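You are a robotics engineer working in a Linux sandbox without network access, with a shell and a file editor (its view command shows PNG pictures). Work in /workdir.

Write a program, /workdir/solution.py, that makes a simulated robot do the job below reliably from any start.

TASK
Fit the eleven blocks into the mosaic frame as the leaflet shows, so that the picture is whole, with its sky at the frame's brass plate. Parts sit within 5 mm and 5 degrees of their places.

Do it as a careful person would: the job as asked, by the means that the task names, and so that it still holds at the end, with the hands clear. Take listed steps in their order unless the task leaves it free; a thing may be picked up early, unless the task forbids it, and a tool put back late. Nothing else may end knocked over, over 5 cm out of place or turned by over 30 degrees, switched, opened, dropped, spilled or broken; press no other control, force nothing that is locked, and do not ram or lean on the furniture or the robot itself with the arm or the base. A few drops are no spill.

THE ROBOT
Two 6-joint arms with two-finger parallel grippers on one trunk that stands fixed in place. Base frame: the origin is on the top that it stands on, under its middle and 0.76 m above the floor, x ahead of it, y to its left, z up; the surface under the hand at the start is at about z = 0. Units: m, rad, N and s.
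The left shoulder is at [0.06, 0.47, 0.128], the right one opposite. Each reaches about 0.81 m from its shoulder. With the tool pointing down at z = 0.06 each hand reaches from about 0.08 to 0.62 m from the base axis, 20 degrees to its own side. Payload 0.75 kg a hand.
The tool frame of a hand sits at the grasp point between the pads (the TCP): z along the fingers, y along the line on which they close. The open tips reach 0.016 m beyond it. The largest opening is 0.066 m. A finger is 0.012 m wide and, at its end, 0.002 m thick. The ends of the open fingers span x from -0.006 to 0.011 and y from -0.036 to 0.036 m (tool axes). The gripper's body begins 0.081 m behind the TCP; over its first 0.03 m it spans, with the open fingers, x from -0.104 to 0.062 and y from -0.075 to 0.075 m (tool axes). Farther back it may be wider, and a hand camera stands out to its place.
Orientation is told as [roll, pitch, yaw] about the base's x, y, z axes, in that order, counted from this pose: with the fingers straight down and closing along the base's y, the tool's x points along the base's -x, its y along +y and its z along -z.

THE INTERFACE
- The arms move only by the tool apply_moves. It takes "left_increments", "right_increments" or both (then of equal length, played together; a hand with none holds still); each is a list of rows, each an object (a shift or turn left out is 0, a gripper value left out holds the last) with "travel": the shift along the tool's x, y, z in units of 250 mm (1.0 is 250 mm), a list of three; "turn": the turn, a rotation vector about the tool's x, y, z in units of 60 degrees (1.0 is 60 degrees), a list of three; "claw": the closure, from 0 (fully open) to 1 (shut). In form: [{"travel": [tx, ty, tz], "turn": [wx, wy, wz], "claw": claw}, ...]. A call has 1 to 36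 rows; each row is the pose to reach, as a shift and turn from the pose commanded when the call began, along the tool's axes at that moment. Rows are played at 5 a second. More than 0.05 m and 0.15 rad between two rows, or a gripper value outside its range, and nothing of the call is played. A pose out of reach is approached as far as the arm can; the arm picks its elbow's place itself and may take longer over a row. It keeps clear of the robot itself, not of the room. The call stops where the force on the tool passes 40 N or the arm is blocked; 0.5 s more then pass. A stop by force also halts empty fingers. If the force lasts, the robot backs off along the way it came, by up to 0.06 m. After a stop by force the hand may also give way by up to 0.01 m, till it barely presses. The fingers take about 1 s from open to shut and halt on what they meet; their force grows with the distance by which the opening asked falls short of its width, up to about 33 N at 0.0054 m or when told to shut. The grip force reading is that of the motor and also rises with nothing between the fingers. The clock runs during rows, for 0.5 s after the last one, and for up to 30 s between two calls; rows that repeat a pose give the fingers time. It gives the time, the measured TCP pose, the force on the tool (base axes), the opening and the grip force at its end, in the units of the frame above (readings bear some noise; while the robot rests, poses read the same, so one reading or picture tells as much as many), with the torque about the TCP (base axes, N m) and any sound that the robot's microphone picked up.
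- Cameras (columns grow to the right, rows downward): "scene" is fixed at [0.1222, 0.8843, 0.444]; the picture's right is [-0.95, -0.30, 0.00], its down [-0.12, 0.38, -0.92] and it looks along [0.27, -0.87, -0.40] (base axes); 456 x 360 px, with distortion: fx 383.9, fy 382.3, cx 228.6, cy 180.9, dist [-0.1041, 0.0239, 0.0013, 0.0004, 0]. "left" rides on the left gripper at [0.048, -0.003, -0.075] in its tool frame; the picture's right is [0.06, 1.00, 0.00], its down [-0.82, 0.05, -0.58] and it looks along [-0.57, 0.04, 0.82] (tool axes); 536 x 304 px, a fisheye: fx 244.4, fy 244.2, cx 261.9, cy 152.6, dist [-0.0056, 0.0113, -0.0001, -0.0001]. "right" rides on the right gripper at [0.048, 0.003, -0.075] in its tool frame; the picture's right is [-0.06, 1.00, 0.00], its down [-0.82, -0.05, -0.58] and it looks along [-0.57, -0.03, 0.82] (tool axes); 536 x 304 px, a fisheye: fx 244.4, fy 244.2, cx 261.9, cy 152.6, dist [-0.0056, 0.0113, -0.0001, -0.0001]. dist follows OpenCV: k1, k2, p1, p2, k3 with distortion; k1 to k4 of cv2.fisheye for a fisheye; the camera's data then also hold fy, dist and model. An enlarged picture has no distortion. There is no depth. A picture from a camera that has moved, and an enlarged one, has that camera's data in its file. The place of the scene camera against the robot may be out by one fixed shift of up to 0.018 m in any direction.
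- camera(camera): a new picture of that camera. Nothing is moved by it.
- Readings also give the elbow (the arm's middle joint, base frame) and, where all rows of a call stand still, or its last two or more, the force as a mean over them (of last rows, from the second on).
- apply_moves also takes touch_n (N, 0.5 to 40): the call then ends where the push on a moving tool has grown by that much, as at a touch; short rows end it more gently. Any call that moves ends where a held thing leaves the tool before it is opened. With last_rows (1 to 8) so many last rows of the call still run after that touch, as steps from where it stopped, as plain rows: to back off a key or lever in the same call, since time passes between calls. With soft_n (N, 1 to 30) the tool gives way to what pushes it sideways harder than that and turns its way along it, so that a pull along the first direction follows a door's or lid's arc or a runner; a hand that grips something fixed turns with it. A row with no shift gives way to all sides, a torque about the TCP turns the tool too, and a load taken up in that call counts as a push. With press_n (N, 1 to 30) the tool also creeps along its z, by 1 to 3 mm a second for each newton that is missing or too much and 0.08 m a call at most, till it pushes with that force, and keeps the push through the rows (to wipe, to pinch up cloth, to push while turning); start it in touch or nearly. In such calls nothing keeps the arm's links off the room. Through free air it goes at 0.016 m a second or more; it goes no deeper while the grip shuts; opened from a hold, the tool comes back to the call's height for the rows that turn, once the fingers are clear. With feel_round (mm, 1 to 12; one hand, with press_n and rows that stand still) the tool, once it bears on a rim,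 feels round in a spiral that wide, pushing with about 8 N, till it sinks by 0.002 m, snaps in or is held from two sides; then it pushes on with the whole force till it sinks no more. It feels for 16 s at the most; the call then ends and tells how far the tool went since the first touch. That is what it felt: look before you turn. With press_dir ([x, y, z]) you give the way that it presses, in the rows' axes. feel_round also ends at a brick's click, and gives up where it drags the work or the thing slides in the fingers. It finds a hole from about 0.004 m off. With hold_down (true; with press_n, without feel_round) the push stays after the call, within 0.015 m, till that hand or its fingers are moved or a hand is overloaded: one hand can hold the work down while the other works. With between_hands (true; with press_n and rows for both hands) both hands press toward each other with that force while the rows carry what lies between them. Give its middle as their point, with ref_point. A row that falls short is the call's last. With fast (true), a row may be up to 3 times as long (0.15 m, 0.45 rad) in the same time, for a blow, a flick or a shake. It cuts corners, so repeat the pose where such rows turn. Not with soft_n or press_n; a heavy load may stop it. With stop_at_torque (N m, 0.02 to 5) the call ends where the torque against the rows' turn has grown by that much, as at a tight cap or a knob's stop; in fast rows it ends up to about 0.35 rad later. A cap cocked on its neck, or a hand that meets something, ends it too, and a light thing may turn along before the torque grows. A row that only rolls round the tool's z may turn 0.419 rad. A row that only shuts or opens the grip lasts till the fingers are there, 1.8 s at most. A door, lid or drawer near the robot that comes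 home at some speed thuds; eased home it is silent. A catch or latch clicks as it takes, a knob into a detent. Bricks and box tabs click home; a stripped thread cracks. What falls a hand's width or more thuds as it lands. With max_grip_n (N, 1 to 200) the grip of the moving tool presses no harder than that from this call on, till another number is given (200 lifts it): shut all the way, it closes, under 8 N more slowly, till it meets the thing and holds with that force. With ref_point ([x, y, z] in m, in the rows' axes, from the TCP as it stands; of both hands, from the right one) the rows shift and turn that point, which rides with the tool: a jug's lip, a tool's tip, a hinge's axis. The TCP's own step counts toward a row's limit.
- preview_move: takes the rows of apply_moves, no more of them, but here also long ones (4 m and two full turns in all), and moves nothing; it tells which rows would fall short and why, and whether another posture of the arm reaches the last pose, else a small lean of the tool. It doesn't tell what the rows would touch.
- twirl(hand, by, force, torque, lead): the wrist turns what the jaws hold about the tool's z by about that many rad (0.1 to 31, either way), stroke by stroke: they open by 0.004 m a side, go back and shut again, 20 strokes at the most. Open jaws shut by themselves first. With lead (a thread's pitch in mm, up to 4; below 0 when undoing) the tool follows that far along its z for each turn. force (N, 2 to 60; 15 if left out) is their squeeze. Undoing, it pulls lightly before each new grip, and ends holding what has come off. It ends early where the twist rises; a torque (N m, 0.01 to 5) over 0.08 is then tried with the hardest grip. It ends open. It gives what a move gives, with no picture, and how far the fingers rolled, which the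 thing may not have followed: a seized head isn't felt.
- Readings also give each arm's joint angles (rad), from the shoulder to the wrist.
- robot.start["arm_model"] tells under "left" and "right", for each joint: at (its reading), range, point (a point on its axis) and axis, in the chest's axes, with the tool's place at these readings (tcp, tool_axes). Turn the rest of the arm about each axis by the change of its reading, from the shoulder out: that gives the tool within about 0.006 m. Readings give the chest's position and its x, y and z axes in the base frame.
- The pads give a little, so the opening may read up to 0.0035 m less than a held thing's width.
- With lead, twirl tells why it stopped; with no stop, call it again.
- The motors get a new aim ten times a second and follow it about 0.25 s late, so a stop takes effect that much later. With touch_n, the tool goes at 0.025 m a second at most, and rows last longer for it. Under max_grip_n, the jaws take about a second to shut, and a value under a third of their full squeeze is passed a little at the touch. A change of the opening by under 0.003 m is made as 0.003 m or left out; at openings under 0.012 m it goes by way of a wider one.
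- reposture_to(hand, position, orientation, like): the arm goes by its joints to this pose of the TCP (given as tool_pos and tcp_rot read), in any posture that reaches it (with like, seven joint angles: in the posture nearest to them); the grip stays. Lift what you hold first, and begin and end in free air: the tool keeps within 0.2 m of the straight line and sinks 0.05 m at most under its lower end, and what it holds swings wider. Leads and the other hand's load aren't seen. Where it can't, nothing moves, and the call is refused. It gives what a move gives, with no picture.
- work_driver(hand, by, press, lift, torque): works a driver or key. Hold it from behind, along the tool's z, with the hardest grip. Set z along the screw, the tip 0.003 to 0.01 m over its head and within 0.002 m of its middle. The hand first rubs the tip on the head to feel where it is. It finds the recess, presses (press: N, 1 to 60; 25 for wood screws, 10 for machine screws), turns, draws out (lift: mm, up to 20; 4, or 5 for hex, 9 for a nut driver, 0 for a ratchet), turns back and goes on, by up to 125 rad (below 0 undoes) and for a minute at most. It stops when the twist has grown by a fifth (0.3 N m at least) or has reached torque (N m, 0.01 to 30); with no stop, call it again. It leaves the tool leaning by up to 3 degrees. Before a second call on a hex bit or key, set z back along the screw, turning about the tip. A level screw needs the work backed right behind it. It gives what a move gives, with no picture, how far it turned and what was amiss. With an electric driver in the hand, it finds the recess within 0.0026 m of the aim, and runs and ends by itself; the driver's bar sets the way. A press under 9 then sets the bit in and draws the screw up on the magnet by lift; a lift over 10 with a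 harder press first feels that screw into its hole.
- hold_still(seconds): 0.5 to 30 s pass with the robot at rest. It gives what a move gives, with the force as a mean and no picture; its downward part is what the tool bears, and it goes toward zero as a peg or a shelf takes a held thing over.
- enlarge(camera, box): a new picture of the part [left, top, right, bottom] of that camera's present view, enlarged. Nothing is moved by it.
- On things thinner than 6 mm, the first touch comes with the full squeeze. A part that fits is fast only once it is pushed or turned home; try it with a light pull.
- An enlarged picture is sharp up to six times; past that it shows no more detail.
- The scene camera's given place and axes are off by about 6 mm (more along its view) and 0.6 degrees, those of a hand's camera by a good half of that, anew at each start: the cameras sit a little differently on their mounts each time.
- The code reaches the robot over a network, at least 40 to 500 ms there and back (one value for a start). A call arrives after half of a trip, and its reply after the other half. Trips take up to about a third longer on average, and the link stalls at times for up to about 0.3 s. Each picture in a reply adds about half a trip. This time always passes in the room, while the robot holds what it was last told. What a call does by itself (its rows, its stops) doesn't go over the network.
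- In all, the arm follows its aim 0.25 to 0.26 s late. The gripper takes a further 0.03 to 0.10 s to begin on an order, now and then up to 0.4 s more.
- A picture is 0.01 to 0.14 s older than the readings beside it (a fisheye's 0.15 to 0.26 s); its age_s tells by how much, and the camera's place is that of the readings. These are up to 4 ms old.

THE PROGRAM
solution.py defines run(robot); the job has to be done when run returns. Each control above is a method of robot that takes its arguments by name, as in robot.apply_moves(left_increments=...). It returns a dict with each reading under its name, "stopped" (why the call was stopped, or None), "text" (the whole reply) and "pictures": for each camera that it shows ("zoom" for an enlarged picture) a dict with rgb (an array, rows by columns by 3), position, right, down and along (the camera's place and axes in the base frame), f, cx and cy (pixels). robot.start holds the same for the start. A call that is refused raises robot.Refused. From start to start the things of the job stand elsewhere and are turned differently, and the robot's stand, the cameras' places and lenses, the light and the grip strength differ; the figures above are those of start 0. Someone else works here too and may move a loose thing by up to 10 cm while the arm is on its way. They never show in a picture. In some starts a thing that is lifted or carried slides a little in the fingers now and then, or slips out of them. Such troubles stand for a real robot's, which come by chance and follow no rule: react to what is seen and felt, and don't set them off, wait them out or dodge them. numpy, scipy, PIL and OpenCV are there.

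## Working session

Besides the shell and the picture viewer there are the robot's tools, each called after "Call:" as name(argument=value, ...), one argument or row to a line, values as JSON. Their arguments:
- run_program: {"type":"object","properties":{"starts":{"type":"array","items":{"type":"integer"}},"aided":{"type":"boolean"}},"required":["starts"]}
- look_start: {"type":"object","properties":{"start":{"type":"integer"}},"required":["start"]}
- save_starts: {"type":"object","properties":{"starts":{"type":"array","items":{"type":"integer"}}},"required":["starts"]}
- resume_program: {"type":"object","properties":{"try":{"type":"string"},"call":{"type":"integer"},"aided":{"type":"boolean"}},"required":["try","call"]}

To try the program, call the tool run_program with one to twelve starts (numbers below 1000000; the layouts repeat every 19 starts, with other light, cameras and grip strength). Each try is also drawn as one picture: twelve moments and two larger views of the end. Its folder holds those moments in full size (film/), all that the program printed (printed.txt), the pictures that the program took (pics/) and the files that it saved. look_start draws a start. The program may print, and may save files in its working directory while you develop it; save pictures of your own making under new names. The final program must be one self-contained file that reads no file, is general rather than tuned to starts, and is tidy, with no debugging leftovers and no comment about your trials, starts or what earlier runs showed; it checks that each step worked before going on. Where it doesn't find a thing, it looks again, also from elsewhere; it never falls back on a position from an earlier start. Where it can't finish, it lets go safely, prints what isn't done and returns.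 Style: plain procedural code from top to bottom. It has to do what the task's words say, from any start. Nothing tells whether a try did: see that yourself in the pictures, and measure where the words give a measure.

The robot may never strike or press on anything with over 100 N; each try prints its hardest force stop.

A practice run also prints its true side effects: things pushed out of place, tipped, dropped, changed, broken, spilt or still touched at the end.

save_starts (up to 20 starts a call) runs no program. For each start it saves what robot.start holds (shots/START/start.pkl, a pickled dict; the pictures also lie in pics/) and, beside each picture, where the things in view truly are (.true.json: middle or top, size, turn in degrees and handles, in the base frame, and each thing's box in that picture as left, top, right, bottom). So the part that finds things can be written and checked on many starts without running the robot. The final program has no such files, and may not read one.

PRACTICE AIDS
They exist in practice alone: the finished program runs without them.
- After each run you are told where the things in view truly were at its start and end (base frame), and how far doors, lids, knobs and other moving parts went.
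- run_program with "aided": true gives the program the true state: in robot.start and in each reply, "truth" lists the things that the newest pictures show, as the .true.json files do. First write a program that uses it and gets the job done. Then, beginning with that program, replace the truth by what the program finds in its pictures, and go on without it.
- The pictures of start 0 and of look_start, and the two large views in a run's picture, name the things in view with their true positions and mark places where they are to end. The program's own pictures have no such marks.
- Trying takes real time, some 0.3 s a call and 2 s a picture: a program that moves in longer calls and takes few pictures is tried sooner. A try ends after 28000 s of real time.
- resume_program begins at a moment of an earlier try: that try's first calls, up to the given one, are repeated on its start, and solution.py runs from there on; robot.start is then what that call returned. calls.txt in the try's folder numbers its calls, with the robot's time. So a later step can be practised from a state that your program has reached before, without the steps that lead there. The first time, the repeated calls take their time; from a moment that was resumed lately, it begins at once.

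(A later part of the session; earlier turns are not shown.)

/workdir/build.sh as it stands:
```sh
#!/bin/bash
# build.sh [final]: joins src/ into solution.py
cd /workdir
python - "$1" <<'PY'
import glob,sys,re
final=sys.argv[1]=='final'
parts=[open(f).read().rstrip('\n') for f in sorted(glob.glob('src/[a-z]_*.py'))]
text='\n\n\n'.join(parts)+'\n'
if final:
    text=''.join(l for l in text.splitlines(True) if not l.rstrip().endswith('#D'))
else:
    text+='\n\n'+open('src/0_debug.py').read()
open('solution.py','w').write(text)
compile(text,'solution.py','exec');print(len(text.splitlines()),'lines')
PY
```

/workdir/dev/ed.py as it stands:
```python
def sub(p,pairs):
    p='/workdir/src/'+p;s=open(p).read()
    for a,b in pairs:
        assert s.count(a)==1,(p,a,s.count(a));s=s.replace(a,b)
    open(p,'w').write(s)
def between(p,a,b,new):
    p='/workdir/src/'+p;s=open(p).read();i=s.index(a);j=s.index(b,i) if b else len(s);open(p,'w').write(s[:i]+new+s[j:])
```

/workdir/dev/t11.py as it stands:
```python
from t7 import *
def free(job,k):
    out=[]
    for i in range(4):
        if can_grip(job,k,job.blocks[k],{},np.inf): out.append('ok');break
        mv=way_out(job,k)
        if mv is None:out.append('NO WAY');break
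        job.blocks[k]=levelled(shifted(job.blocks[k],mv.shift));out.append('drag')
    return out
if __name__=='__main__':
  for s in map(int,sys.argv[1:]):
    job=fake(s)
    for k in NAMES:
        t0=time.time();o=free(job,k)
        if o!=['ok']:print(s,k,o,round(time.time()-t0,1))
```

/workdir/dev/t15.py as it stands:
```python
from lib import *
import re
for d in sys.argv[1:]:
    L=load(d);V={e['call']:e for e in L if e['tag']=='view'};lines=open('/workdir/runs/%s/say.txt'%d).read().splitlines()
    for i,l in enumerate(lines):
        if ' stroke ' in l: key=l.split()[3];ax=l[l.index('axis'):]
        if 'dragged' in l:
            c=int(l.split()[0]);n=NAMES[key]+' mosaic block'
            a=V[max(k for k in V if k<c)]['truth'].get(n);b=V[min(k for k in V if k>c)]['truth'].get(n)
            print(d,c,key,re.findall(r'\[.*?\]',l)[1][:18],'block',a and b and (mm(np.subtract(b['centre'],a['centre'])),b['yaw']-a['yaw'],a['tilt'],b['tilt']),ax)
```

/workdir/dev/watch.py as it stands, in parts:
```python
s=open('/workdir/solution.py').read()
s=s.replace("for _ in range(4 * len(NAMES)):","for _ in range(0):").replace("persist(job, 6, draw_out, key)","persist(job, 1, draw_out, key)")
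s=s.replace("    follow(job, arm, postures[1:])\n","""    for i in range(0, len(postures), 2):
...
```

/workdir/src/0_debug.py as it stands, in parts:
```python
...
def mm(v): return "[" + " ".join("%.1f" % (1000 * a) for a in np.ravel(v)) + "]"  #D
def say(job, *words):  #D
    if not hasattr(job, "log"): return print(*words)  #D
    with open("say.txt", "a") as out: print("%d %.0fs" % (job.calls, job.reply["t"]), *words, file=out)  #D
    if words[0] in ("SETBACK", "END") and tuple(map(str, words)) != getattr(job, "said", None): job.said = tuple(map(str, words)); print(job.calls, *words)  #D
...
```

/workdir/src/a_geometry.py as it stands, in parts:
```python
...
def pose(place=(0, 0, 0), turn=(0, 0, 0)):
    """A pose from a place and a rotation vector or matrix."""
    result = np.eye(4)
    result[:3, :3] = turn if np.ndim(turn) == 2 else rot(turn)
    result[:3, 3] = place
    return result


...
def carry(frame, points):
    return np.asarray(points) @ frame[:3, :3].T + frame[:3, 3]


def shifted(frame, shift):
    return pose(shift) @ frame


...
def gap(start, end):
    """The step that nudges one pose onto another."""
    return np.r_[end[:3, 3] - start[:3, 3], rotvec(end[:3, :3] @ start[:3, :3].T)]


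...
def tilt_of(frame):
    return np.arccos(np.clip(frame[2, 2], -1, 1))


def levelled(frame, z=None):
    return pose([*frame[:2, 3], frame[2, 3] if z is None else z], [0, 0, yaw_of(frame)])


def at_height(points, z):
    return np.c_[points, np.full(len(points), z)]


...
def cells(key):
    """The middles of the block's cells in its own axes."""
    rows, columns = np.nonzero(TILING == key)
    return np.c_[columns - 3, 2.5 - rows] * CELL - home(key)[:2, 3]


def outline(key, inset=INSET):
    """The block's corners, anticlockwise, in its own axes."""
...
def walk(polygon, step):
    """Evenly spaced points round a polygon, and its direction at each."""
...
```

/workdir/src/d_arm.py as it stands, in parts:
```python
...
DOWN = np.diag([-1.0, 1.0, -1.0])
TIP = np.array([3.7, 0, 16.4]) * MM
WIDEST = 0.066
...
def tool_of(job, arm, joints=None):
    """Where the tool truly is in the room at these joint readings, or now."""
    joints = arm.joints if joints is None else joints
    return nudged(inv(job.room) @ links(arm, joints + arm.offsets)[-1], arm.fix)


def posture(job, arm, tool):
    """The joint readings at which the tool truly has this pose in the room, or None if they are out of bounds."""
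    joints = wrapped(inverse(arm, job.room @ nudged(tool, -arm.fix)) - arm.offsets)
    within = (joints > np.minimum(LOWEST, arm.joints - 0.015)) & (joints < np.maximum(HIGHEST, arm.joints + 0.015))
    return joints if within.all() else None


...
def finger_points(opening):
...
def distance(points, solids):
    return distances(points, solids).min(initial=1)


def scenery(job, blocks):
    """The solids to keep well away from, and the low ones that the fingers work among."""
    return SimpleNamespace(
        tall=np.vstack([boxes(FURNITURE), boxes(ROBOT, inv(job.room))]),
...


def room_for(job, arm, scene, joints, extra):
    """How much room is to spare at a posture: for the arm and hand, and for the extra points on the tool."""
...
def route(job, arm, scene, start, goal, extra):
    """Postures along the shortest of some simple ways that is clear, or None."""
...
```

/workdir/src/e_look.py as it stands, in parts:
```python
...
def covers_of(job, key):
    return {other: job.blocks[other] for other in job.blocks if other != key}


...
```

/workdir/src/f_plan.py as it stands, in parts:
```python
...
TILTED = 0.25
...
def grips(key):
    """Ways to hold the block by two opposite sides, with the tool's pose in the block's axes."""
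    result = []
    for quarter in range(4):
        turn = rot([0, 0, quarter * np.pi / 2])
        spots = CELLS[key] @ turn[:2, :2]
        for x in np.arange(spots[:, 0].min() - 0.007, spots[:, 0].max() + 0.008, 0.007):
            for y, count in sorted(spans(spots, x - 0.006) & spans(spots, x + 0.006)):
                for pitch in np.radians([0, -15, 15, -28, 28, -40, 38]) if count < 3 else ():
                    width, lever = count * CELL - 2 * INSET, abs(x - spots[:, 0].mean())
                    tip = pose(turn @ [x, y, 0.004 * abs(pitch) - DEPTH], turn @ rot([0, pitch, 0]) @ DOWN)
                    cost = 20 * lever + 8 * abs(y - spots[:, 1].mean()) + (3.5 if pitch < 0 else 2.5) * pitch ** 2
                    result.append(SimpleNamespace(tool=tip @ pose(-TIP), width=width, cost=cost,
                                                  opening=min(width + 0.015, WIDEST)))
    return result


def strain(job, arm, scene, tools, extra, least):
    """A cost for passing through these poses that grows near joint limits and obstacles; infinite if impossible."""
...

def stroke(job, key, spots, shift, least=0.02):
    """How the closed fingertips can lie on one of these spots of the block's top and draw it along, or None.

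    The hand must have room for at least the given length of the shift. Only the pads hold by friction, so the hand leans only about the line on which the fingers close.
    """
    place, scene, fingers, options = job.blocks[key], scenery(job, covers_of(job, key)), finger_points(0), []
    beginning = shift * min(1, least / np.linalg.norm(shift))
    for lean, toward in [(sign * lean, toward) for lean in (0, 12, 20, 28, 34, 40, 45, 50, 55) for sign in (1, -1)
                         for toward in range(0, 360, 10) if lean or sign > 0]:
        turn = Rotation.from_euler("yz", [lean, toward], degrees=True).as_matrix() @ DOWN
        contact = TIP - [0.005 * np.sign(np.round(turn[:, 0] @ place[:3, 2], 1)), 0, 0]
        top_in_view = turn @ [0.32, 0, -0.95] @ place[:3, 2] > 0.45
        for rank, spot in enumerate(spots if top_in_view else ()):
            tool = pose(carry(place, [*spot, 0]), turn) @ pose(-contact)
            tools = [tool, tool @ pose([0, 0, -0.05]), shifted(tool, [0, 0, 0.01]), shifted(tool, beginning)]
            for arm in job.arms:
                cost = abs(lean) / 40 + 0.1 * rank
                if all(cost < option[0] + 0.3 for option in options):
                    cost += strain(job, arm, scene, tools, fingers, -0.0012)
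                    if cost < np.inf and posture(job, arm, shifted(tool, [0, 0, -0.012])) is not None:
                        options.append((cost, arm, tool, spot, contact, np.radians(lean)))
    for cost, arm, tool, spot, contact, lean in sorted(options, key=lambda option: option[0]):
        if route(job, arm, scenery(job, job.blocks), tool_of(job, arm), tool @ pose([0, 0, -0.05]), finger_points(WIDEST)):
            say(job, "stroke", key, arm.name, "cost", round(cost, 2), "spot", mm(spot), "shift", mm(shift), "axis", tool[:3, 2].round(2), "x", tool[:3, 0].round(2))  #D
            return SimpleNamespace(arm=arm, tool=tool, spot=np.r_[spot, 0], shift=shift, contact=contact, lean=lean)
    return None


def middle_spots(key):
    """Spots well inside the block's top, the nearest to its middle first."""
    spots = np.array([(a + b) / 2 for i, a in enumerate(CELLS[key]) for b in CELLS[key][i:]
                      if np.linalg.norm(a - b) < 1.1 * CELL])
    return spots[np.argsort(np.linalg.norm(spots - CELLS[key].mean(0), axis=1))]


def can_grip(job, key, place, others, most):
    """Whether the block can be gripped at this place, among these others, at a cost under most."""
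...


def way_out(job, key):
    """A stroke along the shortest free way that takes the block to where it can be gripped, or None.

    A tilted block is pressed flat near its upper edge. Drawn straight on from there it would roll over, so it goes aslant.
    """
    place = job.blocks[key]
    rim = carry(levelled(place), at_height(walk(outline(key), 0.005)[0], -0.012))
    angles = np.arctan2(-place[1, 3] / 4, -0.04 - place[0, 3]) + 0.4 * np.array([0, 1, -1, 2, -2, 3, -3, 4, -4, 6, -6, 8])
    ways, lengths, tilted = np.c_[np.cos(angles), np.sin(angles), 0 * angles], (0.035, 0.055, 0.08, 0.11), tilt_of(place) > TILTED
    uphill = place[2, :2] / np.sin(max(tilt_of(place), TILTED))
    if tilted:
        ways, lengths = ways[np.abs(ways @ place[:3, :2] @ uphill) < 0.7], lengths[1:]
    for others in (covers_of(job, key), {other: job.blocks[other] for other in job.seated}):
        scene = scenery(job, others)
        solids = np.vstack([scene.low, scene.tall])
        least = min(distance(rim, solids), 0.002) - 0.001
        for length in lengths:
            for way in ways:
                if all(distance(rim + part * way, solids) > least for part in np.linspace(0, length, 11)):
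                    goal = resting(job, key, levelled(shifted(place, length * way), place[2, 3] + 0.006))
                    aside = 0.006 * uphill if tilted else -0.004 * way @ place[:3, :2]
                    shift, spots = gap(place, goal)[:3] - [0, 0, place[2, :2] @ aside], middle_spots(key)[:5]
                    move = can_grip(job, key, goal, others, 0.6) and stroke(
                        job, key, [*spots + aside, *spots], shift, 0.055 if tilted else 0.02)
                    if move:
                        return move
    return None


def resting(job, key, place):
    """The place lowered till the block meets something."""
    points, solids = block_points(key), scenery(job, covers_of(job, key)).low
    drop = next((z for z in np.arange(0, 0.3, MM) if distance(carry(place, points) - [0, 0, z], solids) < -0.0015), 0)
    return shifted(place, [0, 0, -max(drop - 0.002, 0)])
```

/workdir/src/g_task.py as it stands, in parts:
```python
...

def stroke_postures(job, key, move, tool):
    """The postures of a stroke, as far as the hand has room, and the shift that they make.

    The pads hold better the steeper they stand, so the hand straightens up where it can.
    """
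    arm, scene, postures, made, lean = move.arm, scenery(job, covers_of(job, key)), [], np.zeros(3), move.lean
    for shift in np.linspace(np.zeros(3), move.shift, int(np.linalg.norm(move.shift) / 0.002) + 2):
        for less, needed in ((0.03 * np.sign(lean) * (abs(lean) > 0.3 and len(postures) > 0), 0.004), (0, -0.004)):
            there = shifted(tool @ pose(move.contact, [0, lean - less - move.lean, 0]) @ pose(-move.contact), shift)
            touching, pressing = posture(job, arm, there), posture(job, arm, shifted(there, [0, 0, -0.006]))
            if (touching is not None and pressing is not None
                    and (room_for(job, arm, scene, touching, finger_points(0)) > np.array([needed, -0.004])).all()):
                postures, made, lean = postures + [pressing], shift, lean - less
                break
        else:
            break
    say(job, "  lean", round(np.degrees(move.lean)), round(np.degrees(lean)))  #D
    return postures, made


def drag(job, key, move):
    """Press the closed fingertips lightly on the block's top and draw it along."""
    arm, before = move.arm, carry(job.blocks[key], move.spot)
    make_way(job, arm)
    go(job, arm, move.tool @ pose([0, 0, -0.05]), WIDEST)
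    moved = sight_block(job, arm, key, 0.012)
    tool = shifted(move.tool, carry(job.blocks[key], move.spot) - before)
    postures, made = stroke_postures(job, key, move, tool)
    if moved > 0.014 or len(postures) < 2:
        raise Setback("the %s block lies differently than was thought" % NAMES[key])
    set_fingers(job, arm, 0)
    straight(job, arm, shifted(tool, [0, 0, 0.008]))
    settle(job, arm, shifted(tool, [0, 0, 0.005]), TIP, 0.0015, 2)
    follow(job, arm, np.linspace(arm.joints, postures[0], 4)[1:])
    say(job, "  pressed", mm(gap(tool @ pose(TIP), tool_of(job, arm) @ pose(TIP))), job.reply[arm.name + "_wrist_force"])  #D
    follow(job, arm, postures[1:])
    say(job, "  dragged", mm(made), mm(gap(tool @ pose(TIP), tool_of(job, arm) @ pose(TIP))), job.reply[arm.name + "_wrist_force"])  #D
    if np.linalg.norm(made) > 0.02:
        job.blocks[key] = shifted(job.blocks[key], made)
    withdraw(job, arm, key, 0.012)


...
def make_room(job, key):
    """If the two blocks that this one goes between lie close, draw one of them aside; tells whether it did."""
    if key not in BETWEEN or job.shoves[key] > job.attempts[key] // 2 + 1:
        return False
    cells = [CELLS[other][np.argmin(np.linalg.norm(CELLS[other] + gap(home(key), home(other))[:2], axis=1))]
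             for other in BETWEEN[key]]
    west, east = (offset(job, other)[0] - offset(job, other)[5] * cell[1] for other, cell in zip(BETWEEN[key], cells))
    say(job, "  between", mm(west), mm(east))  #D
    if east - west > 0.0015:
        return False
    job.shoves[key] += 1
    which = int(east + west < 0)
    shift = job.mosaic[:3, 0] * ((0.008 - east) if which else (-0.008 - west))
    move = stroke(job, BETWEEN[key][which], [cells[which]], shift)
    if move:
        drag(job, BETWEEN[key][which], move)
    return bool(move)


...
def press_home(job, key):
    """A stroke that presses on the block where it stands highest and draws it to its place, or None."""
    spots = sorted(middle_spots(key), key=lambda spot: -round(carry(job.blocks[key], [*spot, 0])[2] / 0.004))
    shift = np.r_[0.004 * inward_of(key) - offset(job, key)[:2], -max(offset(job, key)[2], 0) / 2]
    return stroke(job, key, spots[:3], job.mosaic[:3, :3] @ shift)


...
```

View /workdir/v/a.png

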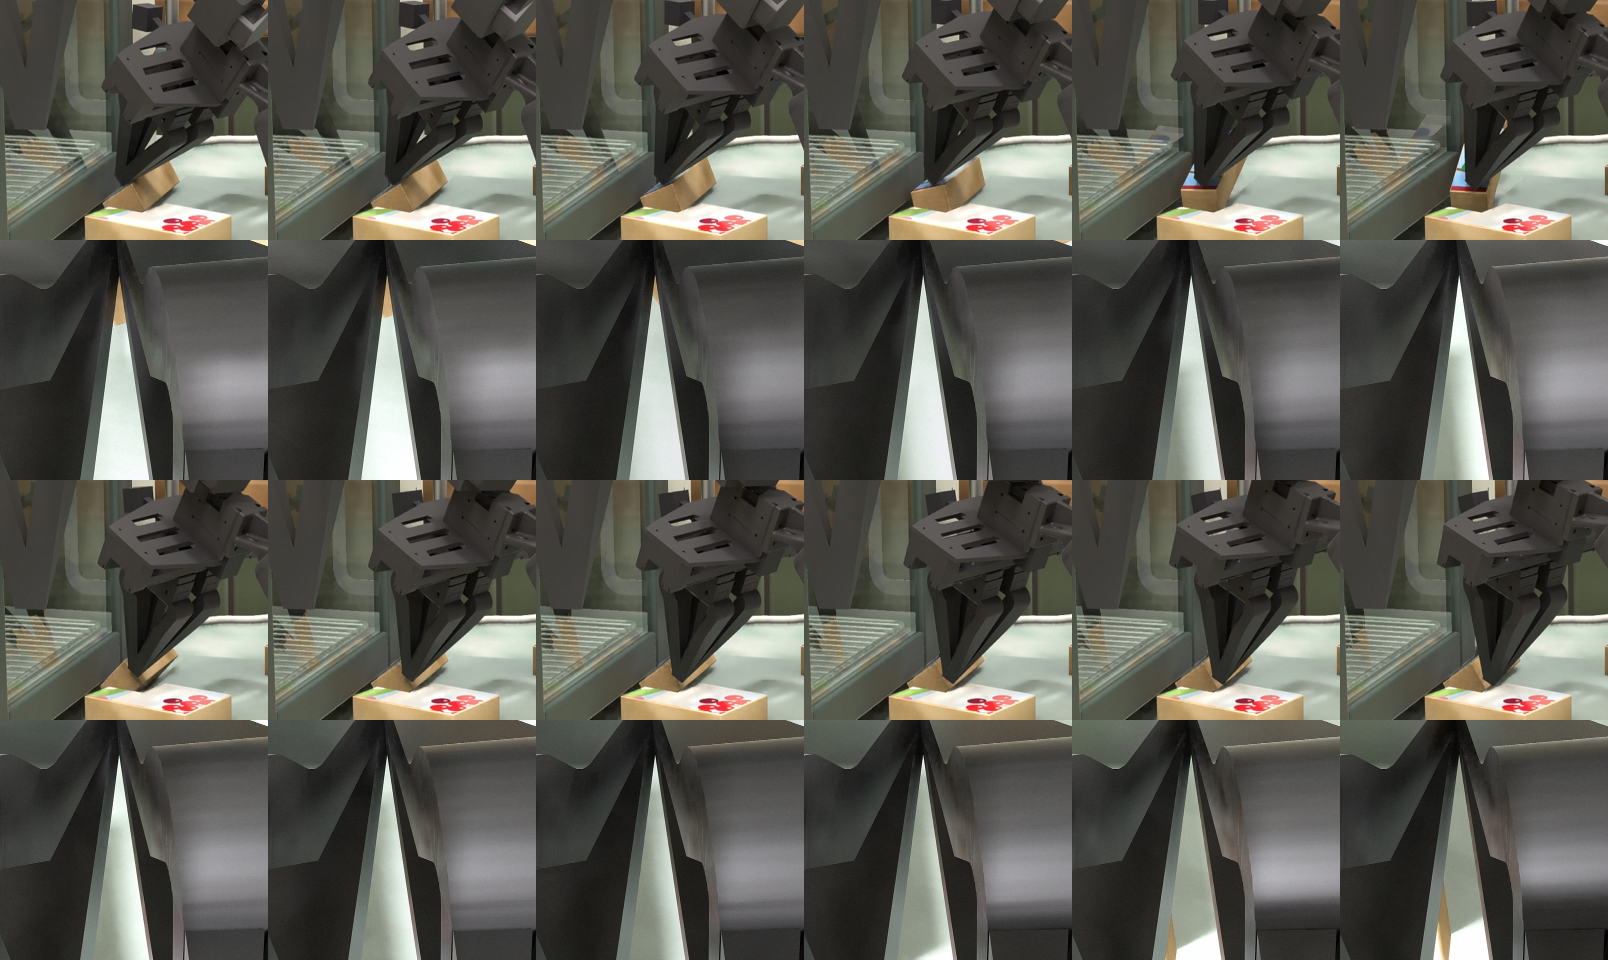

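```bash
cd /workdir/dev && python3 - <<'E'
from ed import *
between('g_task.py','def stroke_postures','def drag','')
between('f_plan.py','def stroke(','def middle_spots','''def trace(job, key, move):
    """The postures along a stroke's path, as far as the hand has room, and the shift that they make.

    The pads hold the better the steeper they stand, so the hand straightens up where it can.
    """
    arm, scene, postures, made, lean = move.arm, scenery(job, covers_of(job, key)), [], np.zeros(3), move.lean
    corners = [np.zeros(3), *move.path]
    shifts = [shift for a, b in zip(corners, corners[1:]) for shift in np.linspace(a, b, int(np.linalg.norm(b - a) / 0.002) + 2)]
    for shift in shifts:
        for less, needed in ((0.03 * np.sign(lean) * (abs(lean) > 0.3 and len(postures) > 0), 0.004), (0, -0.004)):
            tool = shifted(move.tool @ pose(move.contact, [0, lean - less - move.lean, 0]) @ pose(-move.contact), shift)
            touching, pressing = posture(job, arm, tool), posture(job, arm, shifted(tool, [0, 0, -0.006]))
            if (touching is not None and pressing is not None
                    and (room_for(job, arm, scene, touching, finger_points(0)) > np.array([needed, -0.004])).all()):
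                postures, made, lean = postures + [pressing], shift, lean - less
                break
        else:
            break
    return (postures, made) if np.linalg.norm(made) >= min(move.least, np.linalg.norm(corners[-1])) else (None, None)


def stroke(job, key, spots, path, least=0.02):
    """How the closed fingertips can lie on one of these spots of the block's top and draw it along a path, or None.

    The hand must have room to go at least the given length of it. Only the pads
    hold by friction, so it leans only about the line on which the fingers close.
    """
    place, scene, fingers, options = job.blocks[key], scenery(job, covers_of(job, key)), finger_points(0), []
    beginning = path[0] * min(1, 0.02 / np.linalg.norm(path[0]))
    for lean, toward in [(sign * lean, toward) for lean in (0, 12, 20, 28, 34, 40, 45, 50, 55) for sign in (1, -1)
                         for toward in range(0, 360, 10) if lean or sign > 0]:
        turn = Rotation.from_euler("yz", [lean, toward], degrees=True).as_matrix() @ DOWN
        contact = TIP - [0.005 * np.sign(np.round(turn[:, 0] @ place[:3, 2], 1)), 0, 0]
        top_in_view = turn @ [0.32, 0, -0.95] @ place[:3, 2] > 0.45
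        for rank, spot in enumerate(spots if top_in_view else ()):
            tool = pose(carry(place, [*spot, 0]), turn) @ pose(-contact)
            tools = [tool, tool @ pose([0, 0, -0.05]), shifted(tool, [0, 0, 0.01]), shifted(tool, beginning)]
            for arm in job.arms:
                cost = abs(lean) / 40 + 0.1 * rank
                if all(cost < option.cost + 0.3 for option in options):
                    cost += strain(job, arm, scene, tools, fingers, -0.0012)
                    if cost < np.inf and posture(job, arm, shifted(tool, [0, 0, -0.012])) is not None:
                        options.append(SimpleNamespace(cost=cost, arm=arm, tool=tool, spot=np.r_[spot, 0], path=path,
                                                       least=least, contact=contact, lean=np.radians(lean)))
    for move in sorted(options, key=lambda option: option.cost)[:20]:
        if trace(job, key, move)[0] and route(job, move.arm, scenery(job, job.blocks), tool_of(job, move.arm),
                                              move.tool @ pose([0, 0, -0.05]), finger_points(WIDEST)):
            say(job, "stroke", key, move.arm.name, "cost", round(move.cost, 2), "spot", mm(move.spot), "shift", mm(path), "axis", move.tool[:3, 2].round(2), "x", move.tool[:3, 0].round(2))  #D
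            return move
    return None


''')
between('f_plan.py','def way_out','def resting','''def draw_along(job, key, way, shift):
    """A stroke that shifts the block, or None.

    A tilted block is first pressed flat, from near its upper edge, and then has to go well away from where it fell.
    """
    place, spots, ahead = job.blocks[key], middle_spots(key)[:5], way @ job.blocks[key][:3, :2]
    if tilt_of(place) < TILTED:
        return stroke(job, key, [*spots - 0.004 * ahead, *spots], [shift])
    uphill = place[2, :2] / np.sin(tilt_of(place))
    spots = spots[(spots - spots[0]) @ ahead < 0.012] + 0.006 * uphill
    flatten = np.r_[0.012 * place[:2, :2] @ uphill, shift[2] - 0.006 * np.sin(tilt_of(place))]
    return stroke(job, key, spots, [flatten, flatten + shift * [1, 1, 0]], 0.05)


def way_out(job, key):
    """A stroke along the shortest free way that takes the block to where it can be gripped, or None."""
    place = job.blocks[key]
    rim = carry(levelled(place), at_height(walk(outline(key), 0.005)[0], -0.012))
    angles = np.arctan2(-place[1, 3] / 4, -0.04 - place[0, 3]) + 0.4 * np.array([0, 1, -1, 2, -2, 3, -3, 4, -4, 6, -6, 8])
    ways = at_height(np.c_[np.cos(angles), np.sin(angles)], 0)
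    if tilt_of(place) > TILTED:  # drawn straight up its slope, it would roll over
        ways = ways[np.abs(ways @ place[:3, 2]) < 0.8 * np.sin(tilt_of(place))]
    for others in (covers_of(job, key), {other: job.blocks[other] for other in job.seated}):
        scene = scenery(job, others)
        solids = np.vstack([scene.low, scene.tall])
        least = min(distance(rim, solids), 0.002) - 0.001
        for length in (0.035, 0.055, 0.08, 0.11):
            for way in ways:
                if all(distance(rim + part * way, solids) > least for part in np.linspace(0, length, 11)):
                    goal = resting(job, key, levelled(shifted(place, length * way), place[2, 3] + 0.006))
                    move = can_grip(job, key, goal, others, 0.6) and draw_along(job, key, way, gap(place, goal)[:3])
                    if move:
                        return move
    return None


''')
sub('g_task.py',[('''    tool = shifted(move.tool, carry(job.blocks[key], move.spot) - before)
    postures, made = stroke_postures(job, key, move, tool)
    if moved > 0.014 or len(postures) < 2:''','''    tool = move.tool = shifted(move.tool, carry(job.blocks[key], move.spot) - before)
    postures, made = trace(job, key, move)
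    if moved > 0.014 or not postures:'''),
("[cells[which]], shift)","[cells[which]], [shift])"),
("spots[:3], job.mosaic[:3, :3] @ shift)","spots[:3], [job.mosaic[:3, :3] @ shift])")])
E
sed -i 's/mv.shift/mv.path[-1]/' t11.py; cd .. && ./build.sh && cd dev && time python3 t11.py 1 3 7 13 14 15; sed -i 's/\[0, -15, 15, -28, 28, -40, 38\]/[0, -15, 15, -28, 28, -40, 38, 46]/' ../src/f_plan.py;  python3 t11.py 1 3 7 13 14 15
```

```text
1862 lines
stroke m right cost 1.53 spot [-6.0 14.0 0.0] shift [-10.1 0.0 2.7 -84.6 80.9 2.7] axis [ 0.6  -0.22 -0.77] x [ 0.72 -0.26  0.64]
1 m ['drag', 'ok'] 4.7
stroke P right cost 0.8 spot [10.2 1.2 0.0] shift [-33.7 9.6 0.0] axis [ 0.47 -0.   -0.88] x [ 0.88 -0.    0.47]
3 P ['drag', 'ok'] 3.2
stroke m right cost 1.0 spot [-4.0 -0.1 0.0] shift [-80.0 1.1 0.0] axis [ 0.63 -0.11 -0.77] x [ 0.75 -0.13  0.64]
7 m ['drag', 'ok'] 6.5
stroke m right cost 0.5 spot [3.4 -2.1 0.0] shift [-30.8 16.6 0.0] axis [ 0.34 -0.06 -0.94] x [ 0.93 -0.16  0.34]
13 m ['drag', 'ok'] 2.3
stroke m right cost 1.82 spot [-2.8 -25.1 0.0] shift [-49.1 24.8 0.0] axis [ 0.56 -0.32 -0.77] x [ 0.66 -0.38  0.64]
14 m ['drag', 'ok'] 7.7
stroke h right cost 2.09 spot [0.5 -10.0 0.0] shift [-79.7 6.8 0.0] axis [ 0.59  0.49 -0.64] x [0.49 0.41 0.77]
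15 h ['drag', 'ok'] 5.3
stroke m right cost 1.53 spot [-6.0 14.0 0.0] shift [-10.1 0.0 2.7 -84.6 80.9 2.7] axis [ 0.6  -0.22 -0.77] x [ 0.72 -0.26  0.64]
1 m ['drag', 'ok'] 4.9
stroke P right cost 0.8 spot [10.2 1.2 0.0] shift [-33.7 9.6 0.0] axis [ 0.47 -0.   -0.88] x [ 0.88 -0.    0.47]
3 P ['drag', 'ok'] 3.1
stroke m right cost 1.0 spot [-4.0 -0.1 0.0] shift [-80.0 1.1 0.0] axis [ 0.63 -0.11 -0.77] x [ 0.75 -0.13  0.64]
7 m ['drag', 'ok'] 6.8
stroke m right cost 0.5 spot [3.4 -2.1 0.0] shift [-30.8 16.6 0.0] axis [ 0.34 -0.06 -0.94] x [ 0.93 -0.16  0.34]
13 m ['drag', 'ok'] 2.2
stroke m right cost 1.73 spot [-3.7 -26.5 0.0] shift [-34.9 2.4 0.0] axis [ 0.56 -0.32 -0.77] x [ 0.66 -0.38  0.64]
14 m ['drag', 'ok'] 6.1
stroke h right cost 2.09 spot [0.5 -10.0 0.0] shift [-79.7 6.8 0.0] axis [ 0.59  0.49 -0.64] x [0.49 0.41 0.77]
15 h ['drag', 'ok'] 5.5
real	0m31.255s
user	0m30.780s
sys	0m0.099s
```

```bash
cd /workdir && sed -i 's/\[0, -15, 15, -28, 28, -40, 38, 46\]/[0, -15, 15, -28, 28, -40, 38]/' src/f_plan.py && ./build.sh && sed -i 's/for _ in range(4 \* len(NAMES)):/for _ in range(0):/' solution.py
```

```text
1862 lines
```

Call:
run_program(
  starts=[1,20,39],
  aided=true,
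)

```text
start 1: the program ran to its end; ended at 286 s after 113 calls; force stops 0; side effects: none; picture: runs/026_start1/film.png
truly, at the start (base frame, m): square mosaic block middle [0.279, -0.428, 0.015], turned 165.0 degrees; short mosaic block middle [0.365, -0.362, 0.019], turned -102.0 degrees; middling mosaic block middle [0.479, -0.317, 0.015], turned 0.0 degrees; corner mosaic block middle [0.267, -0.269, 0.019], turned -126.0 degrees; hook mosaic block middle [0.292, -0.185, 0.019], turned -89.0 degrees; tee mosaic block middle [0.419, 0.17, 0.019], turned 95.0 degrees; notched mosaic block middle [0.275, 0.28, 0.019], turned -67.0 degrees; thick mosaic block middle [0.431, -0.208, 0.019], turned 72.0 degrees; long mosaic block middle [0.269, 0.395, 0.019], turned 45.0 degrees; zigzag mosaic block middle [0.275, 0.176, 0.019], turned -65.0 degrees; boot mosaic block middle [0.408, 0.273, 0.019], turned 90.0 degrees; drying box door middle [0.501, -0.226, 0.127], turned to -0.0 degrees (shut 0.0, open 110.0); mosaic leaflet middle [0.555, 0.18, 0.143], turned -90.0 degrees; drying box knob middle [0.494, -0.404, 0.08], turned to -35.0 degrees (shut -35.0, open 35.0); mosaic frame middle [0.35, 0.0, 0.021], turned -90.0 degrees; mosaic work board middle [0.35, 0.0, 0.008], turned -90.0 degrees
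truly, at the end (base frame, m): square mosaic block middle [0.279, -0.428, 0.015], turned 165.0 degrees; short mosaic block middle [0.365, -0.362, 0.019], turned -102.0 degrees; middling mosaic block middle [0.422, -0.281, 0.019], turned 5.0 degrees; corner mosaic block middle [0.267, -0.269, 0.019], turned -126.0 degrees; hook mosaic block middle [0.292, -0.185, 0.019], turned -89.0 degrees; tee mosaic block middle [0.419, 0.17, 0.019], turned 95.0 degrees; notched mosaic block middle [0.275, 0.28, 0.019], turned -67.0 degrees; thick mosaic block middle [0.427, -0.203, 0.019], turned 66.0 degrees; long mosaic block middle [0.269, 0.395, 0.019], turned 45.0 degrees; zigzag mosaic block middle [0.275, 0.176, 0.019], turned -65.0 degrees; boot mosaic block middle [0.408, 0.273, 0.019], turned 90.0 degrees; paint cup middle [0.42, 0.45, 0.03], turned -90.0 degrees; drying box plug middle [0.42, -0.598, 0.16], turned 180.0 degrees; drying box knob middle [0.494, -0.404, 0.08], turned to -35.0 degrees (shut -35.0, open 35.0); drying box door middle [0.501, -0.226, 0.127], turned to -0.0 degrees (shut 0.0, open 110.0); glue bowl middle [0.42, 0.565, 0.021], turned -90.0 degrees
truly, parts that move: drying box door turns from 0 (shut) to 110 (open) degrees: -0 at the start, -0 to -0 on the way, -0 at the end; drying box knob turns from -35 (shut) to 35 (open) degrees: -35 at the start, -35 to -35 on the way, -35 at the end
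50 SETBACK the middling block is not where it was
Not done: the picture was not seen whole. Blocks not in place: square, short, middling, corner, tee, hook, thick, notched, zigzag, long, boot. Last trouble: the middling block is not where it was.
113 END  worst 0.0 mm 0.0 deg

start 20: the program ran to its end; ended at 253 s after 96 calls; force stops 0; side effects: none; picture: runs/026_start20/film.png
truly, at the start (base frame, m): square mosaic block middle [0.279, -0.428, 0.015], turned 165.0 degrees; short mosaic block middle [0.365, -0.362, 0.019], turned -102.0 degrees; middling mosaic block middle [0.479, -0.317, 0.015], turned 0.0 degrees; corner mosaic block middle [0.267, -0.269, 0.019], turned -126.0 degrees; hook mosaic block middle [0.292, -0.185, 0.019], turned -89.0 degrees; tee mosaic block middle [0.419, 0.17, 0.019], turned 95.0 degrees; notched mosaic block middle [0.275, 0.28, 0.019], turned -67.0 degrees; thick mosaic block middle [0.431, -0.208, 0.019], turned 72.0 degrees; long mosaic block middle [0.269, 0.395, 0.019], turned 45.0 degrees; zigzag mosaic block middle [0.275, 0.176, 0.019], turned -65.0 degrees; boot mosaic block middle [0.408, 0.273, 0.019], turned 90.0 degrees; drying box door middle [0.501, -0.226, 0.127], turned to -0.0 degrees (shut 0.0, open 110.0); mosaic frame middle [0.35, 0.0, 0.021], turned -90.0 degrees; mosaic leaflet middle [0.555, 0.18, 0.143], turned -90.0 degrees; mosaic work board middle [0.35, 0.0, 0.008], turned -90.0 degrees; drying box knob middle [0.494, -0.404, 0.08], turned to -35.0 degrees (shut -35.0, open 35.0)
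truly, at the end (base frame, m): square mosaic block middle [0.279, -0.428, 0.015], turned 165.0 degrees; short mosaic block middle [0.365, -0.362, 0.019], turned -102.0 degrees; middling mosaic block middle [0.479, -0.317, 0.015], turned 0.0 degrees; corner mosaic block middle [0.267, -0.269, 0.019], turned -126.0 degrees; hook mosaic block middle [0.292, -0.185, 0.019], turned -89.0 degrees; tee mosaic block middle [0.419, 0.17, 0.019], turned 95.0 degrees; notched mosaic block middle [0.275, 0.28, 0.019], turned -67.0 degrees; thick mosaic block middle [0.431, -0.208, 0.019], turned 72.0 degrees; long mosaic block middle [0.269, 0.395, 0.019], turned 45.0 degrees; zigzag mosaic block middle [0.275, 0.176, 0.019], turned -65.0 degrees; boot mosaic block middle [0.408, 0.273, 0.019], turned 90.0 degrees; paint cup middle [0.42, 0.45, 0.03], turned -90.0 degrees; drying box plug middle [0.42, -0.598, 0.16], turned 180.0 degrees; drying box knob middle [0.494, -0.404, 0.08], turned to -35.0 degrees (shut -35.0, open 35.0); drying box door middle [0.501, -0.226, 0.127], turned to -0.0 degrees (shut 0.0, open 110.0); glue bowl middle [0.42, 0.565, 0.021], turned -90.0 degrees
truly, parts that move: drying box door turns from 0 (shut) to 110 (open) degrees: -0 at the start, -0 to -0 on the way, -0 at the end; drying box knob turns from -35 (shut) to 35 (open) degrees: -35 at the start, -35 to -35 on the way, -35 at the end
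Not done: the picture was not seen whole. Blocks not in place: square, short, middling, corner, tee, hook, thick, notched, zigzag, long, boot. Last trouble: none.
96 END  worst 0.0 mm 0.0 deg

start 39: the program ran to its end; ended at 219 s after 86 calls; force stops 0; side effects: none; picture: runs/026_start39/film.png
truly, at the start (base frame, m): square mosaic block middle [0.279, -0.428, 0.015], turned 165.0 degrees; short mosaic block middle [0.365, -0.362, 0.019], turned -102.0 degrees; middling mosaic block middle [0.479, -0.317, 0.015], turned 0.0 degrees; corner mosaic block middle [0.267, -0.269, 0.019], turned -126.0 degrees; hook mosaic block middle [0.292, -0.185, 0.019], turned -89.0 degrees; tee mosaic block middle [0.419, 0.17, 0.019], turned 95.0 degrees; notched mosaic block middle [0.275, 0.28, 0.019], turned -67.0 degrees; thick mosaic block middle [0.431, -0.208, 0.019], turned 72.0 degrees; long mosaic block middle [0.269, 0.395, 0.019], turned 45.0 degrees; zigzag mosaic block middle [0.275, 0.176, 0.019], turned -65.0 degrees; boot mosaic block middle [0.408, 0.273, 0.019], turned 90.0 degrees; drying box door middle [0.501, -0.226, 0.127], turned to -0.0 degrees (shut 0.0, open 110.0); mosaic frame middle [0.35, 0.0, 0.021], turned -90.0 degrees; mosaic work board middle [0.35, 0.0, 0.008], turned -90.0 degrees; mosaic leaflet middle [0.555, 0.18, 0.143], turned -90.0 degrees; drying box knob middle [0.494, -0.404, 0.08], turned to -35.0 degrees (shut -35.0, open 35.0)
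truly, at the end (base frame, m): square mosaic block middle [0.279, -0.428, 0.015], turned 165.0 degrees; short mosaic block middle [0.365, -0.362, 0.019], turned -102.0 degrees; middling mosaic block middle [0.402, -0.275, 0.019], turned 5.0 degrees; corner mosaic block middle [0.267, -0.269, 0.019], turned -126.0 degrees; hook mosaic block middle [0.292, -0.185, 0.019], turned -89.0 degrees; tee mosaic block middle [0.419, 0.17, 0.019], turned 95.0 degrees; notched mosaic block middle [0.275, 0.28, 0.019], turned -67.0 degrees; thick mosaic block middle [0.43, -0.204, 0.019], turned 73.0 degrees; long mosaic block middle [0.269, 0.395, 0.019], turned 45.0 degrees; zigzag mosaic block middle [0.275, 0.176, 0.019], turned -65.0 degrees; boot mosaic block middle [0.408, 0.273, 0.019], turned 90.0 degrees; paint cup middle [0.42, 0.45, 0.03], turned -90.0 degrees; drying box plug middle [0.42, -0.598, 0.16], turned 180.0 degrees; drying box knob middle [0.494, -0.404, 0.08], turned to -35.0 degrees (shut -35.0, open 35.0); drying box door middle [0.501, -0.226, 0.127], turned to -0.0 degrees (shut 0.0, open 110.0); glue bowl middle [0.42, 0.565, 0.021], turned -90.0 degrees
truly, parts that move: drying box door turns from 0 (shut) to 110 (open) degrees: -0 at the start, -0 to -0 on the way, -0 at the end; drying box knob turns from -35 (shut) to 35 (open) degrees: -35 at the start, -35 to -35 on the way, -35 at the end
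Not done: the picture was not seen whole. Blocks not in place: square, short, middling, corner, tee, hook, thick, notched, zigzag, long, boot. Last trouble: none.
86 END  worst 0.0 mm 0.0 deg
```

```bash
cd /workdir && for s in 1 20 39; do echo "== $s"; grep -E "stroke|pressed|dragged|sight m|SETBACK|found m" runs/026_start$s/say.txt | head -22 | cut -c1-150; done; cd dev; python3 t15.py 026_start1 026_start20 026_start39 | cut -c1-130
```

```text
== 1
27 74s found m 0.74 off [-5.4 1.8 3.6] yaw -0.3 tilt 29.9/33
35 102s stroke m right cost 1.37 spot [-6.0 14.4 0.0] shift [-10.4 0.7 3.0 -84.0 82.5 3.0] axis [ 0.56 -0.32 -0.77] x [ 0.66 -0.38  0.64]
38 118s   sight m 0.7 moved [5.1 -0.4 -2.1 -37.5 17.6 10.7] off [-0.5 1.1 1.5] yaw -0.3 tilt 30.9/33
42 125s   pressed [3.4 1.3 -2.4 0.9 -7.6 0.5] [1.8, 1.2, 6.9]
46 141s   dragged [-84.0 82.5 3.0] [-83.2 79.9 -4.3 205.0 367.4 -3.1] [3.2, 4.1, -2.9]
50 146s   sight m 0.36 moved [-115.2 39.9 -6.2 -840.6 -407.8 -1242.9] off [-179.5 95.5 -6.2] yaw -86.5 tilt 25.2/0
50 146s SETBACK the middling block is not where it was
53 154s found m 0.89 off [-1.9 1.6 -2.2] yaw -0.0 tilt 0.0/0
53 154s stroke m right cost 0.85 spot [4.0 -0.5 0.0] shift [-54.9 2.9 2.0] axis [ 0.53 -0.19 -0.83] x [ 0.78 -0.28  0.56]
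56 168s   sight m 0.94 moved [1.4 -0.5 2.2 -0.1 -0.2 4.8] off [-0.5 1.1 -0.0] yaw 0.2 tilt 0.0/0
60 175s   pressed [4.5 0.2 0.8 7.9 -18.5 0.5] [1.6, 1.7, 11.0]
62 182s   dragged [-54.9 2.9 2.0] [-54.1 3.2 -5.6 103.2 279.2 3.8] [7.5, 4.9, -2.2]
66 187s   sight m 0.88 moved [50.7 -2.2 -1.9 -0.4 0.3 4.4] off [0.3 0.8 0.1] yaw 0.5 tilt 0.0/0
66 187s stroke m right cost 0.85 spot [4.0 -0.6 0.0] shift [-54.9 3.3 0.0] axis [ 0.48 -0.28 -0.83] x [ 0.72 -0.41  0.56]
68 195s   sight m 0.94 moved [0.1 -0.1 -0.1 0.5 0.4 -2.5] off [0.4 0.7 -0.0] yaw 0.4 tilt 0.0/0
72 202s   pressed [2.9 0.9 0.7 -2.4 -12.4 -1.7] [-1.5, 0.5, 11.3]
74 209s   dragged [-54.9 3.3 0.0] [-54.2 2.4 -8.8 152.8 261.5 -1.5] [6.7, 6.5, -1.8]
78 214s   sight m 0.89 moved [48.2 -2.7 0.3 -0.7 -0.4 21.4] off [0.7 1.3 0.3] yaw 0.6 tilt 0.0/0
78 214s stroke m right cost 0.7 spot [3.9 -0.7 0.0] shift [-34.9 2.7 0.0] axis [ 0.46 -0.08 -0.88] x [ 0.87 -0.15  0.47]
80 219s   sight m 0.92 moved [-0.5 0.5 -0.8 0.4 0.6 -3.7] off [0.2 1.9 -0.5] yaw 0.4 tilt 0.0/0
84 226s   pressed [3.3 0.8 1.5 4.7 -15.7 2.3] [-2.6, -0.9, 12.4]
85 231s   dragged [-34.9 2.7 0.0] [-29.6 2.4 -1.2 41.1 187.5 0.2] [6.2, 1.8, 3.5]
== 20
87 223s found m 0.67 off [1.6 -0.9 4.3] yaw 0.1 tilt 32.7/33
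== 39
27 74s found m 0.63 off [-1.0 0.7 1.5] yaw -1.3 tilt 28.2/33
35 105s stroke m right cost 1.49 spot [-6.0 13.9 0.0] shift [-10.6 -0.0 2.2 -84.9 81.1 2.2] axis [ 0.6  -0.22 -0.77] x [ 0.72 -0.26  0.64]
38 121s   sight m 0.68 moved [1.4 -1.4 0.9 6.3 46.7 17.8] off [0.0 -0.7 2.7] yaw -0.2 tilt 30.9/33
42 129s   pressed [3.7 0.6 -1.0 0.3 -9.8 1.2] [3.1, 0.0, 7.2]
46 145s   dragged [-84.9 81.1 2.2] [-84.4 80.1 -4.5 144.0 394.2 -0.9] [3.0, 2.0, -1.8]
50 149s   sight m 0.88 moved [39.1 -40.8 1.6 29.2 -467.3 63.7] off [0.6 -1.2 1.0] yaw -0.3 tilt 4.1/0
50 149s stroke m right cost 0.53 spot [3.9 1.0 0.0] shift [-33.4 -10.5 -1.0] axis [ 0.34 -0.06 -0.94] x [ 0.93 -0.16  0.34]
52 154s   sight m 0.79 moved [0.4 0.4 -1.1 -4.1 -72.2 8.1] off [1.8 -0.9 -0.1] yaw 0.1 tilt 0.0/0
56 161s   pressed [3.4 0.3 1.6 3.2 -18.8 -0.4] [-1.1, -0.8, 13.2]
57 166s   dragged [-33.4 -10.5 -1.0] [-28.5 -6.9 1.2 21.1 32.7 4.3] [5.5, 3.9, 5.9]
61 170s   sight m 0.76 moved [18.8 7.1 0.9 -0.0 -0.0 -4.5] off [1.2 -1.3 -0.3] yaw -0.1 tilt 0.0/0
61 170s stroke m right cost 0.4 spot [3.9 13.1 0.0] shift [-34.6 5.2 0.0] axis [ 0.18 -0.1  -0.98] x [ 0.85 -0.49  0.21]
63 174s   sight m 0.87 moved [-0.2 0.0 0.4 -0.3 0.0 2.2] off [1.0 -1.2 0.2] yaw 0.0 tilt 0.0/0
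67 181s   pressed [1.9 0.6 0.9 3.3 -12.5 -2.4] [-1.6, -0.4, 16.3]
68 186s   dragged [-34.6 5.2 0.0] [-30.0 3.8 -0.6 4.3 -15.3 -6.3] [5.2, 2.6, 3.7]
72 190s   sight m 0.85 moved [29.5 -3.2 0.4 0.1 0.0 14.7] off [0.9 -1.2 0.6] yaw -0.2 tilt 0.0/0
72 190s stroke m right cost 0.3 spot [3.9 -1.0 0.0] shift [-34.5 5.9 -1.0] axis [ 0.2  -0.07 -0.98] x [ 0.92 -0.33  0.21]
74 194s   sight m 0.87 moved [0.0 -0.3 -0.2 -0.2 -0.0 -2.6] off [1.0 -1.5 0.3] yaw -0.3 tilt 0.0/0
79 202s   pressed [2.5 1.9 0.7 8.9 -13.1 4.0] [-3.8, -0.3, 15.3]
80 207s   dragged [-34.5 5.9 -1.0] [-26.9 3.7 1.7 11.9 -28.0 -8.4] [6.3, 2.2, 7.0]
84 211s   sight m 0.87 moved [18.1 -3.2 0.2 0.1 -0.2 0.5] off [0.5 -0.8 -0.4] yaw -0.3 tilt 0.0/0
026_start1 46 m [-83.2 79.9 -4.3 2 block ('[-18.0 25.0 4.0]', 4.0, 33, 0) axis [ 0.56 -0.32 -0.77] x [ 0.66 -0.38  0.64]
026_start1 62 m [-54.1 3.2 -5.6 10 block ('[-5.0 1.0 0.0]', 0.0, 0, 0) axis [ 0.53 -0.19 -0.83] x [ 0.78 -0.28  0.56]
026_start1 74 m [-54.2 2.4 -8.8 15 block ('[-7.0 0.0 0.0]', 1.0, 0, 0) axis [ 0.48 -0.28 -0.83] x [ 0.72 -0.41  0.56]
026_start1 85 m [-29.6 2.4 -1.2 41 block ('[-8.0 1.0 0.0]', 0.0, 0, 0) axis [ 0.46 -0.08 -0.88] x [ 0.87 -0.15  0.47]
026_start1 96 m [-25.1 14.5 1.2 15 block ('[-13.0 8.0 0.0]', 0.0, 0, 0) axis [ 0.34 -0.06 -0.94] x [ 0.93 -0.16  0.34]
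026_start1 107 m [-31.4 4.8 -1.0 24 block ('[-6.0 1.0 0.0]', 0.0, 0, 0) axis [ 0.32 -0.12 -0.94] x [ 0.88 -0.32  0.34]
026_start39 46 m [-84.4 80.1 -4.5 1 block ('[-42.0 41.0 4.0]', 4.0, 33, 0) axis [ 0.6  -0.22 -0.77] x [ 0.72 -0.26  0.64]
026_start39 57 m [-28.5 -6.9 1.2 21 block ('[-14.0 -3.0 0.0]', 0.0, 0, 0) axis [ 0.34 -0.06 -0.94] x [ 0.93 -0.16  0.34]
026_start39 68 m [-30.0 3.8 -0.6 4. block ('[-5.0 2.0 0.0]', 1.0, 0, 0) axis [ 0.18 -0.1  -0.98] x [ 0.85 -0.49  0.21]
026_start39 80 m [-26.9 3.7 1.7 11. block ('[-16.0 2.0 0.0]', 0.0, 0, 0) axis [ 0.2  -0.07 -0.98] x [ 0.92 -0.33  0.21]
```

```bash
cd /workdir && sed -n 64,69p runs/026_start39/calls.txt; cat > solution.py <<'E'
import numpy as np
from scipy.spatial.transform import Rotation as R
DOWN=np.diag([-1.,1,-1])
def run(robot):
    r=robot.start
    Rt=R.from_euler('xyz',r['right_tcp_rot']).as_matrix()@DOWN
    def show(r):
        p=robot.enlarge(camera='right',box=[100,0,430,304])
        m={t['name']:t for t in p.get('truth',[])}.get('middling mosaic block',{})
        return np.array(r['right_tool_pos'])*1000,np.array(m.get('centre',[0,0,0]))*1000,m.get('tilt'),m.get('yaw')
    a=show(r)
    for dz,paces in ((0,(10,5,2)),(.003,(10,5,2)),(.002,(10,5,2))):
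        if dz: r=robot.apply_moves(right_increments=[dict(travel=(Rt.T@[0,0,dz]/.25).tolist())]*2);a=show(r)
        for pace in paces:
            for s in (-1,1):
                n=30//pace
                r=robot.apply_moves(right_increments=[dict(travel=(Rt.T@np.array([0,s*.03*min(i+1,n)/n,0])/.25).tolist()) for i in range(n+2)])
                b=show(r);print(dz,pace,(b[0]-a[0]).round(1),round(b[0][2],1),(b[1]-a[1]).round(),b[2:],r['right_wrist_force']);a=b
E
```

```text
64 176.5 s apply_moves
65 178.4 s apply_moves
66 179.5 s apply_moves
67 181.2 s apply_moves
68 186.0 s apply_moves
69 187.1 s apply_moves
```

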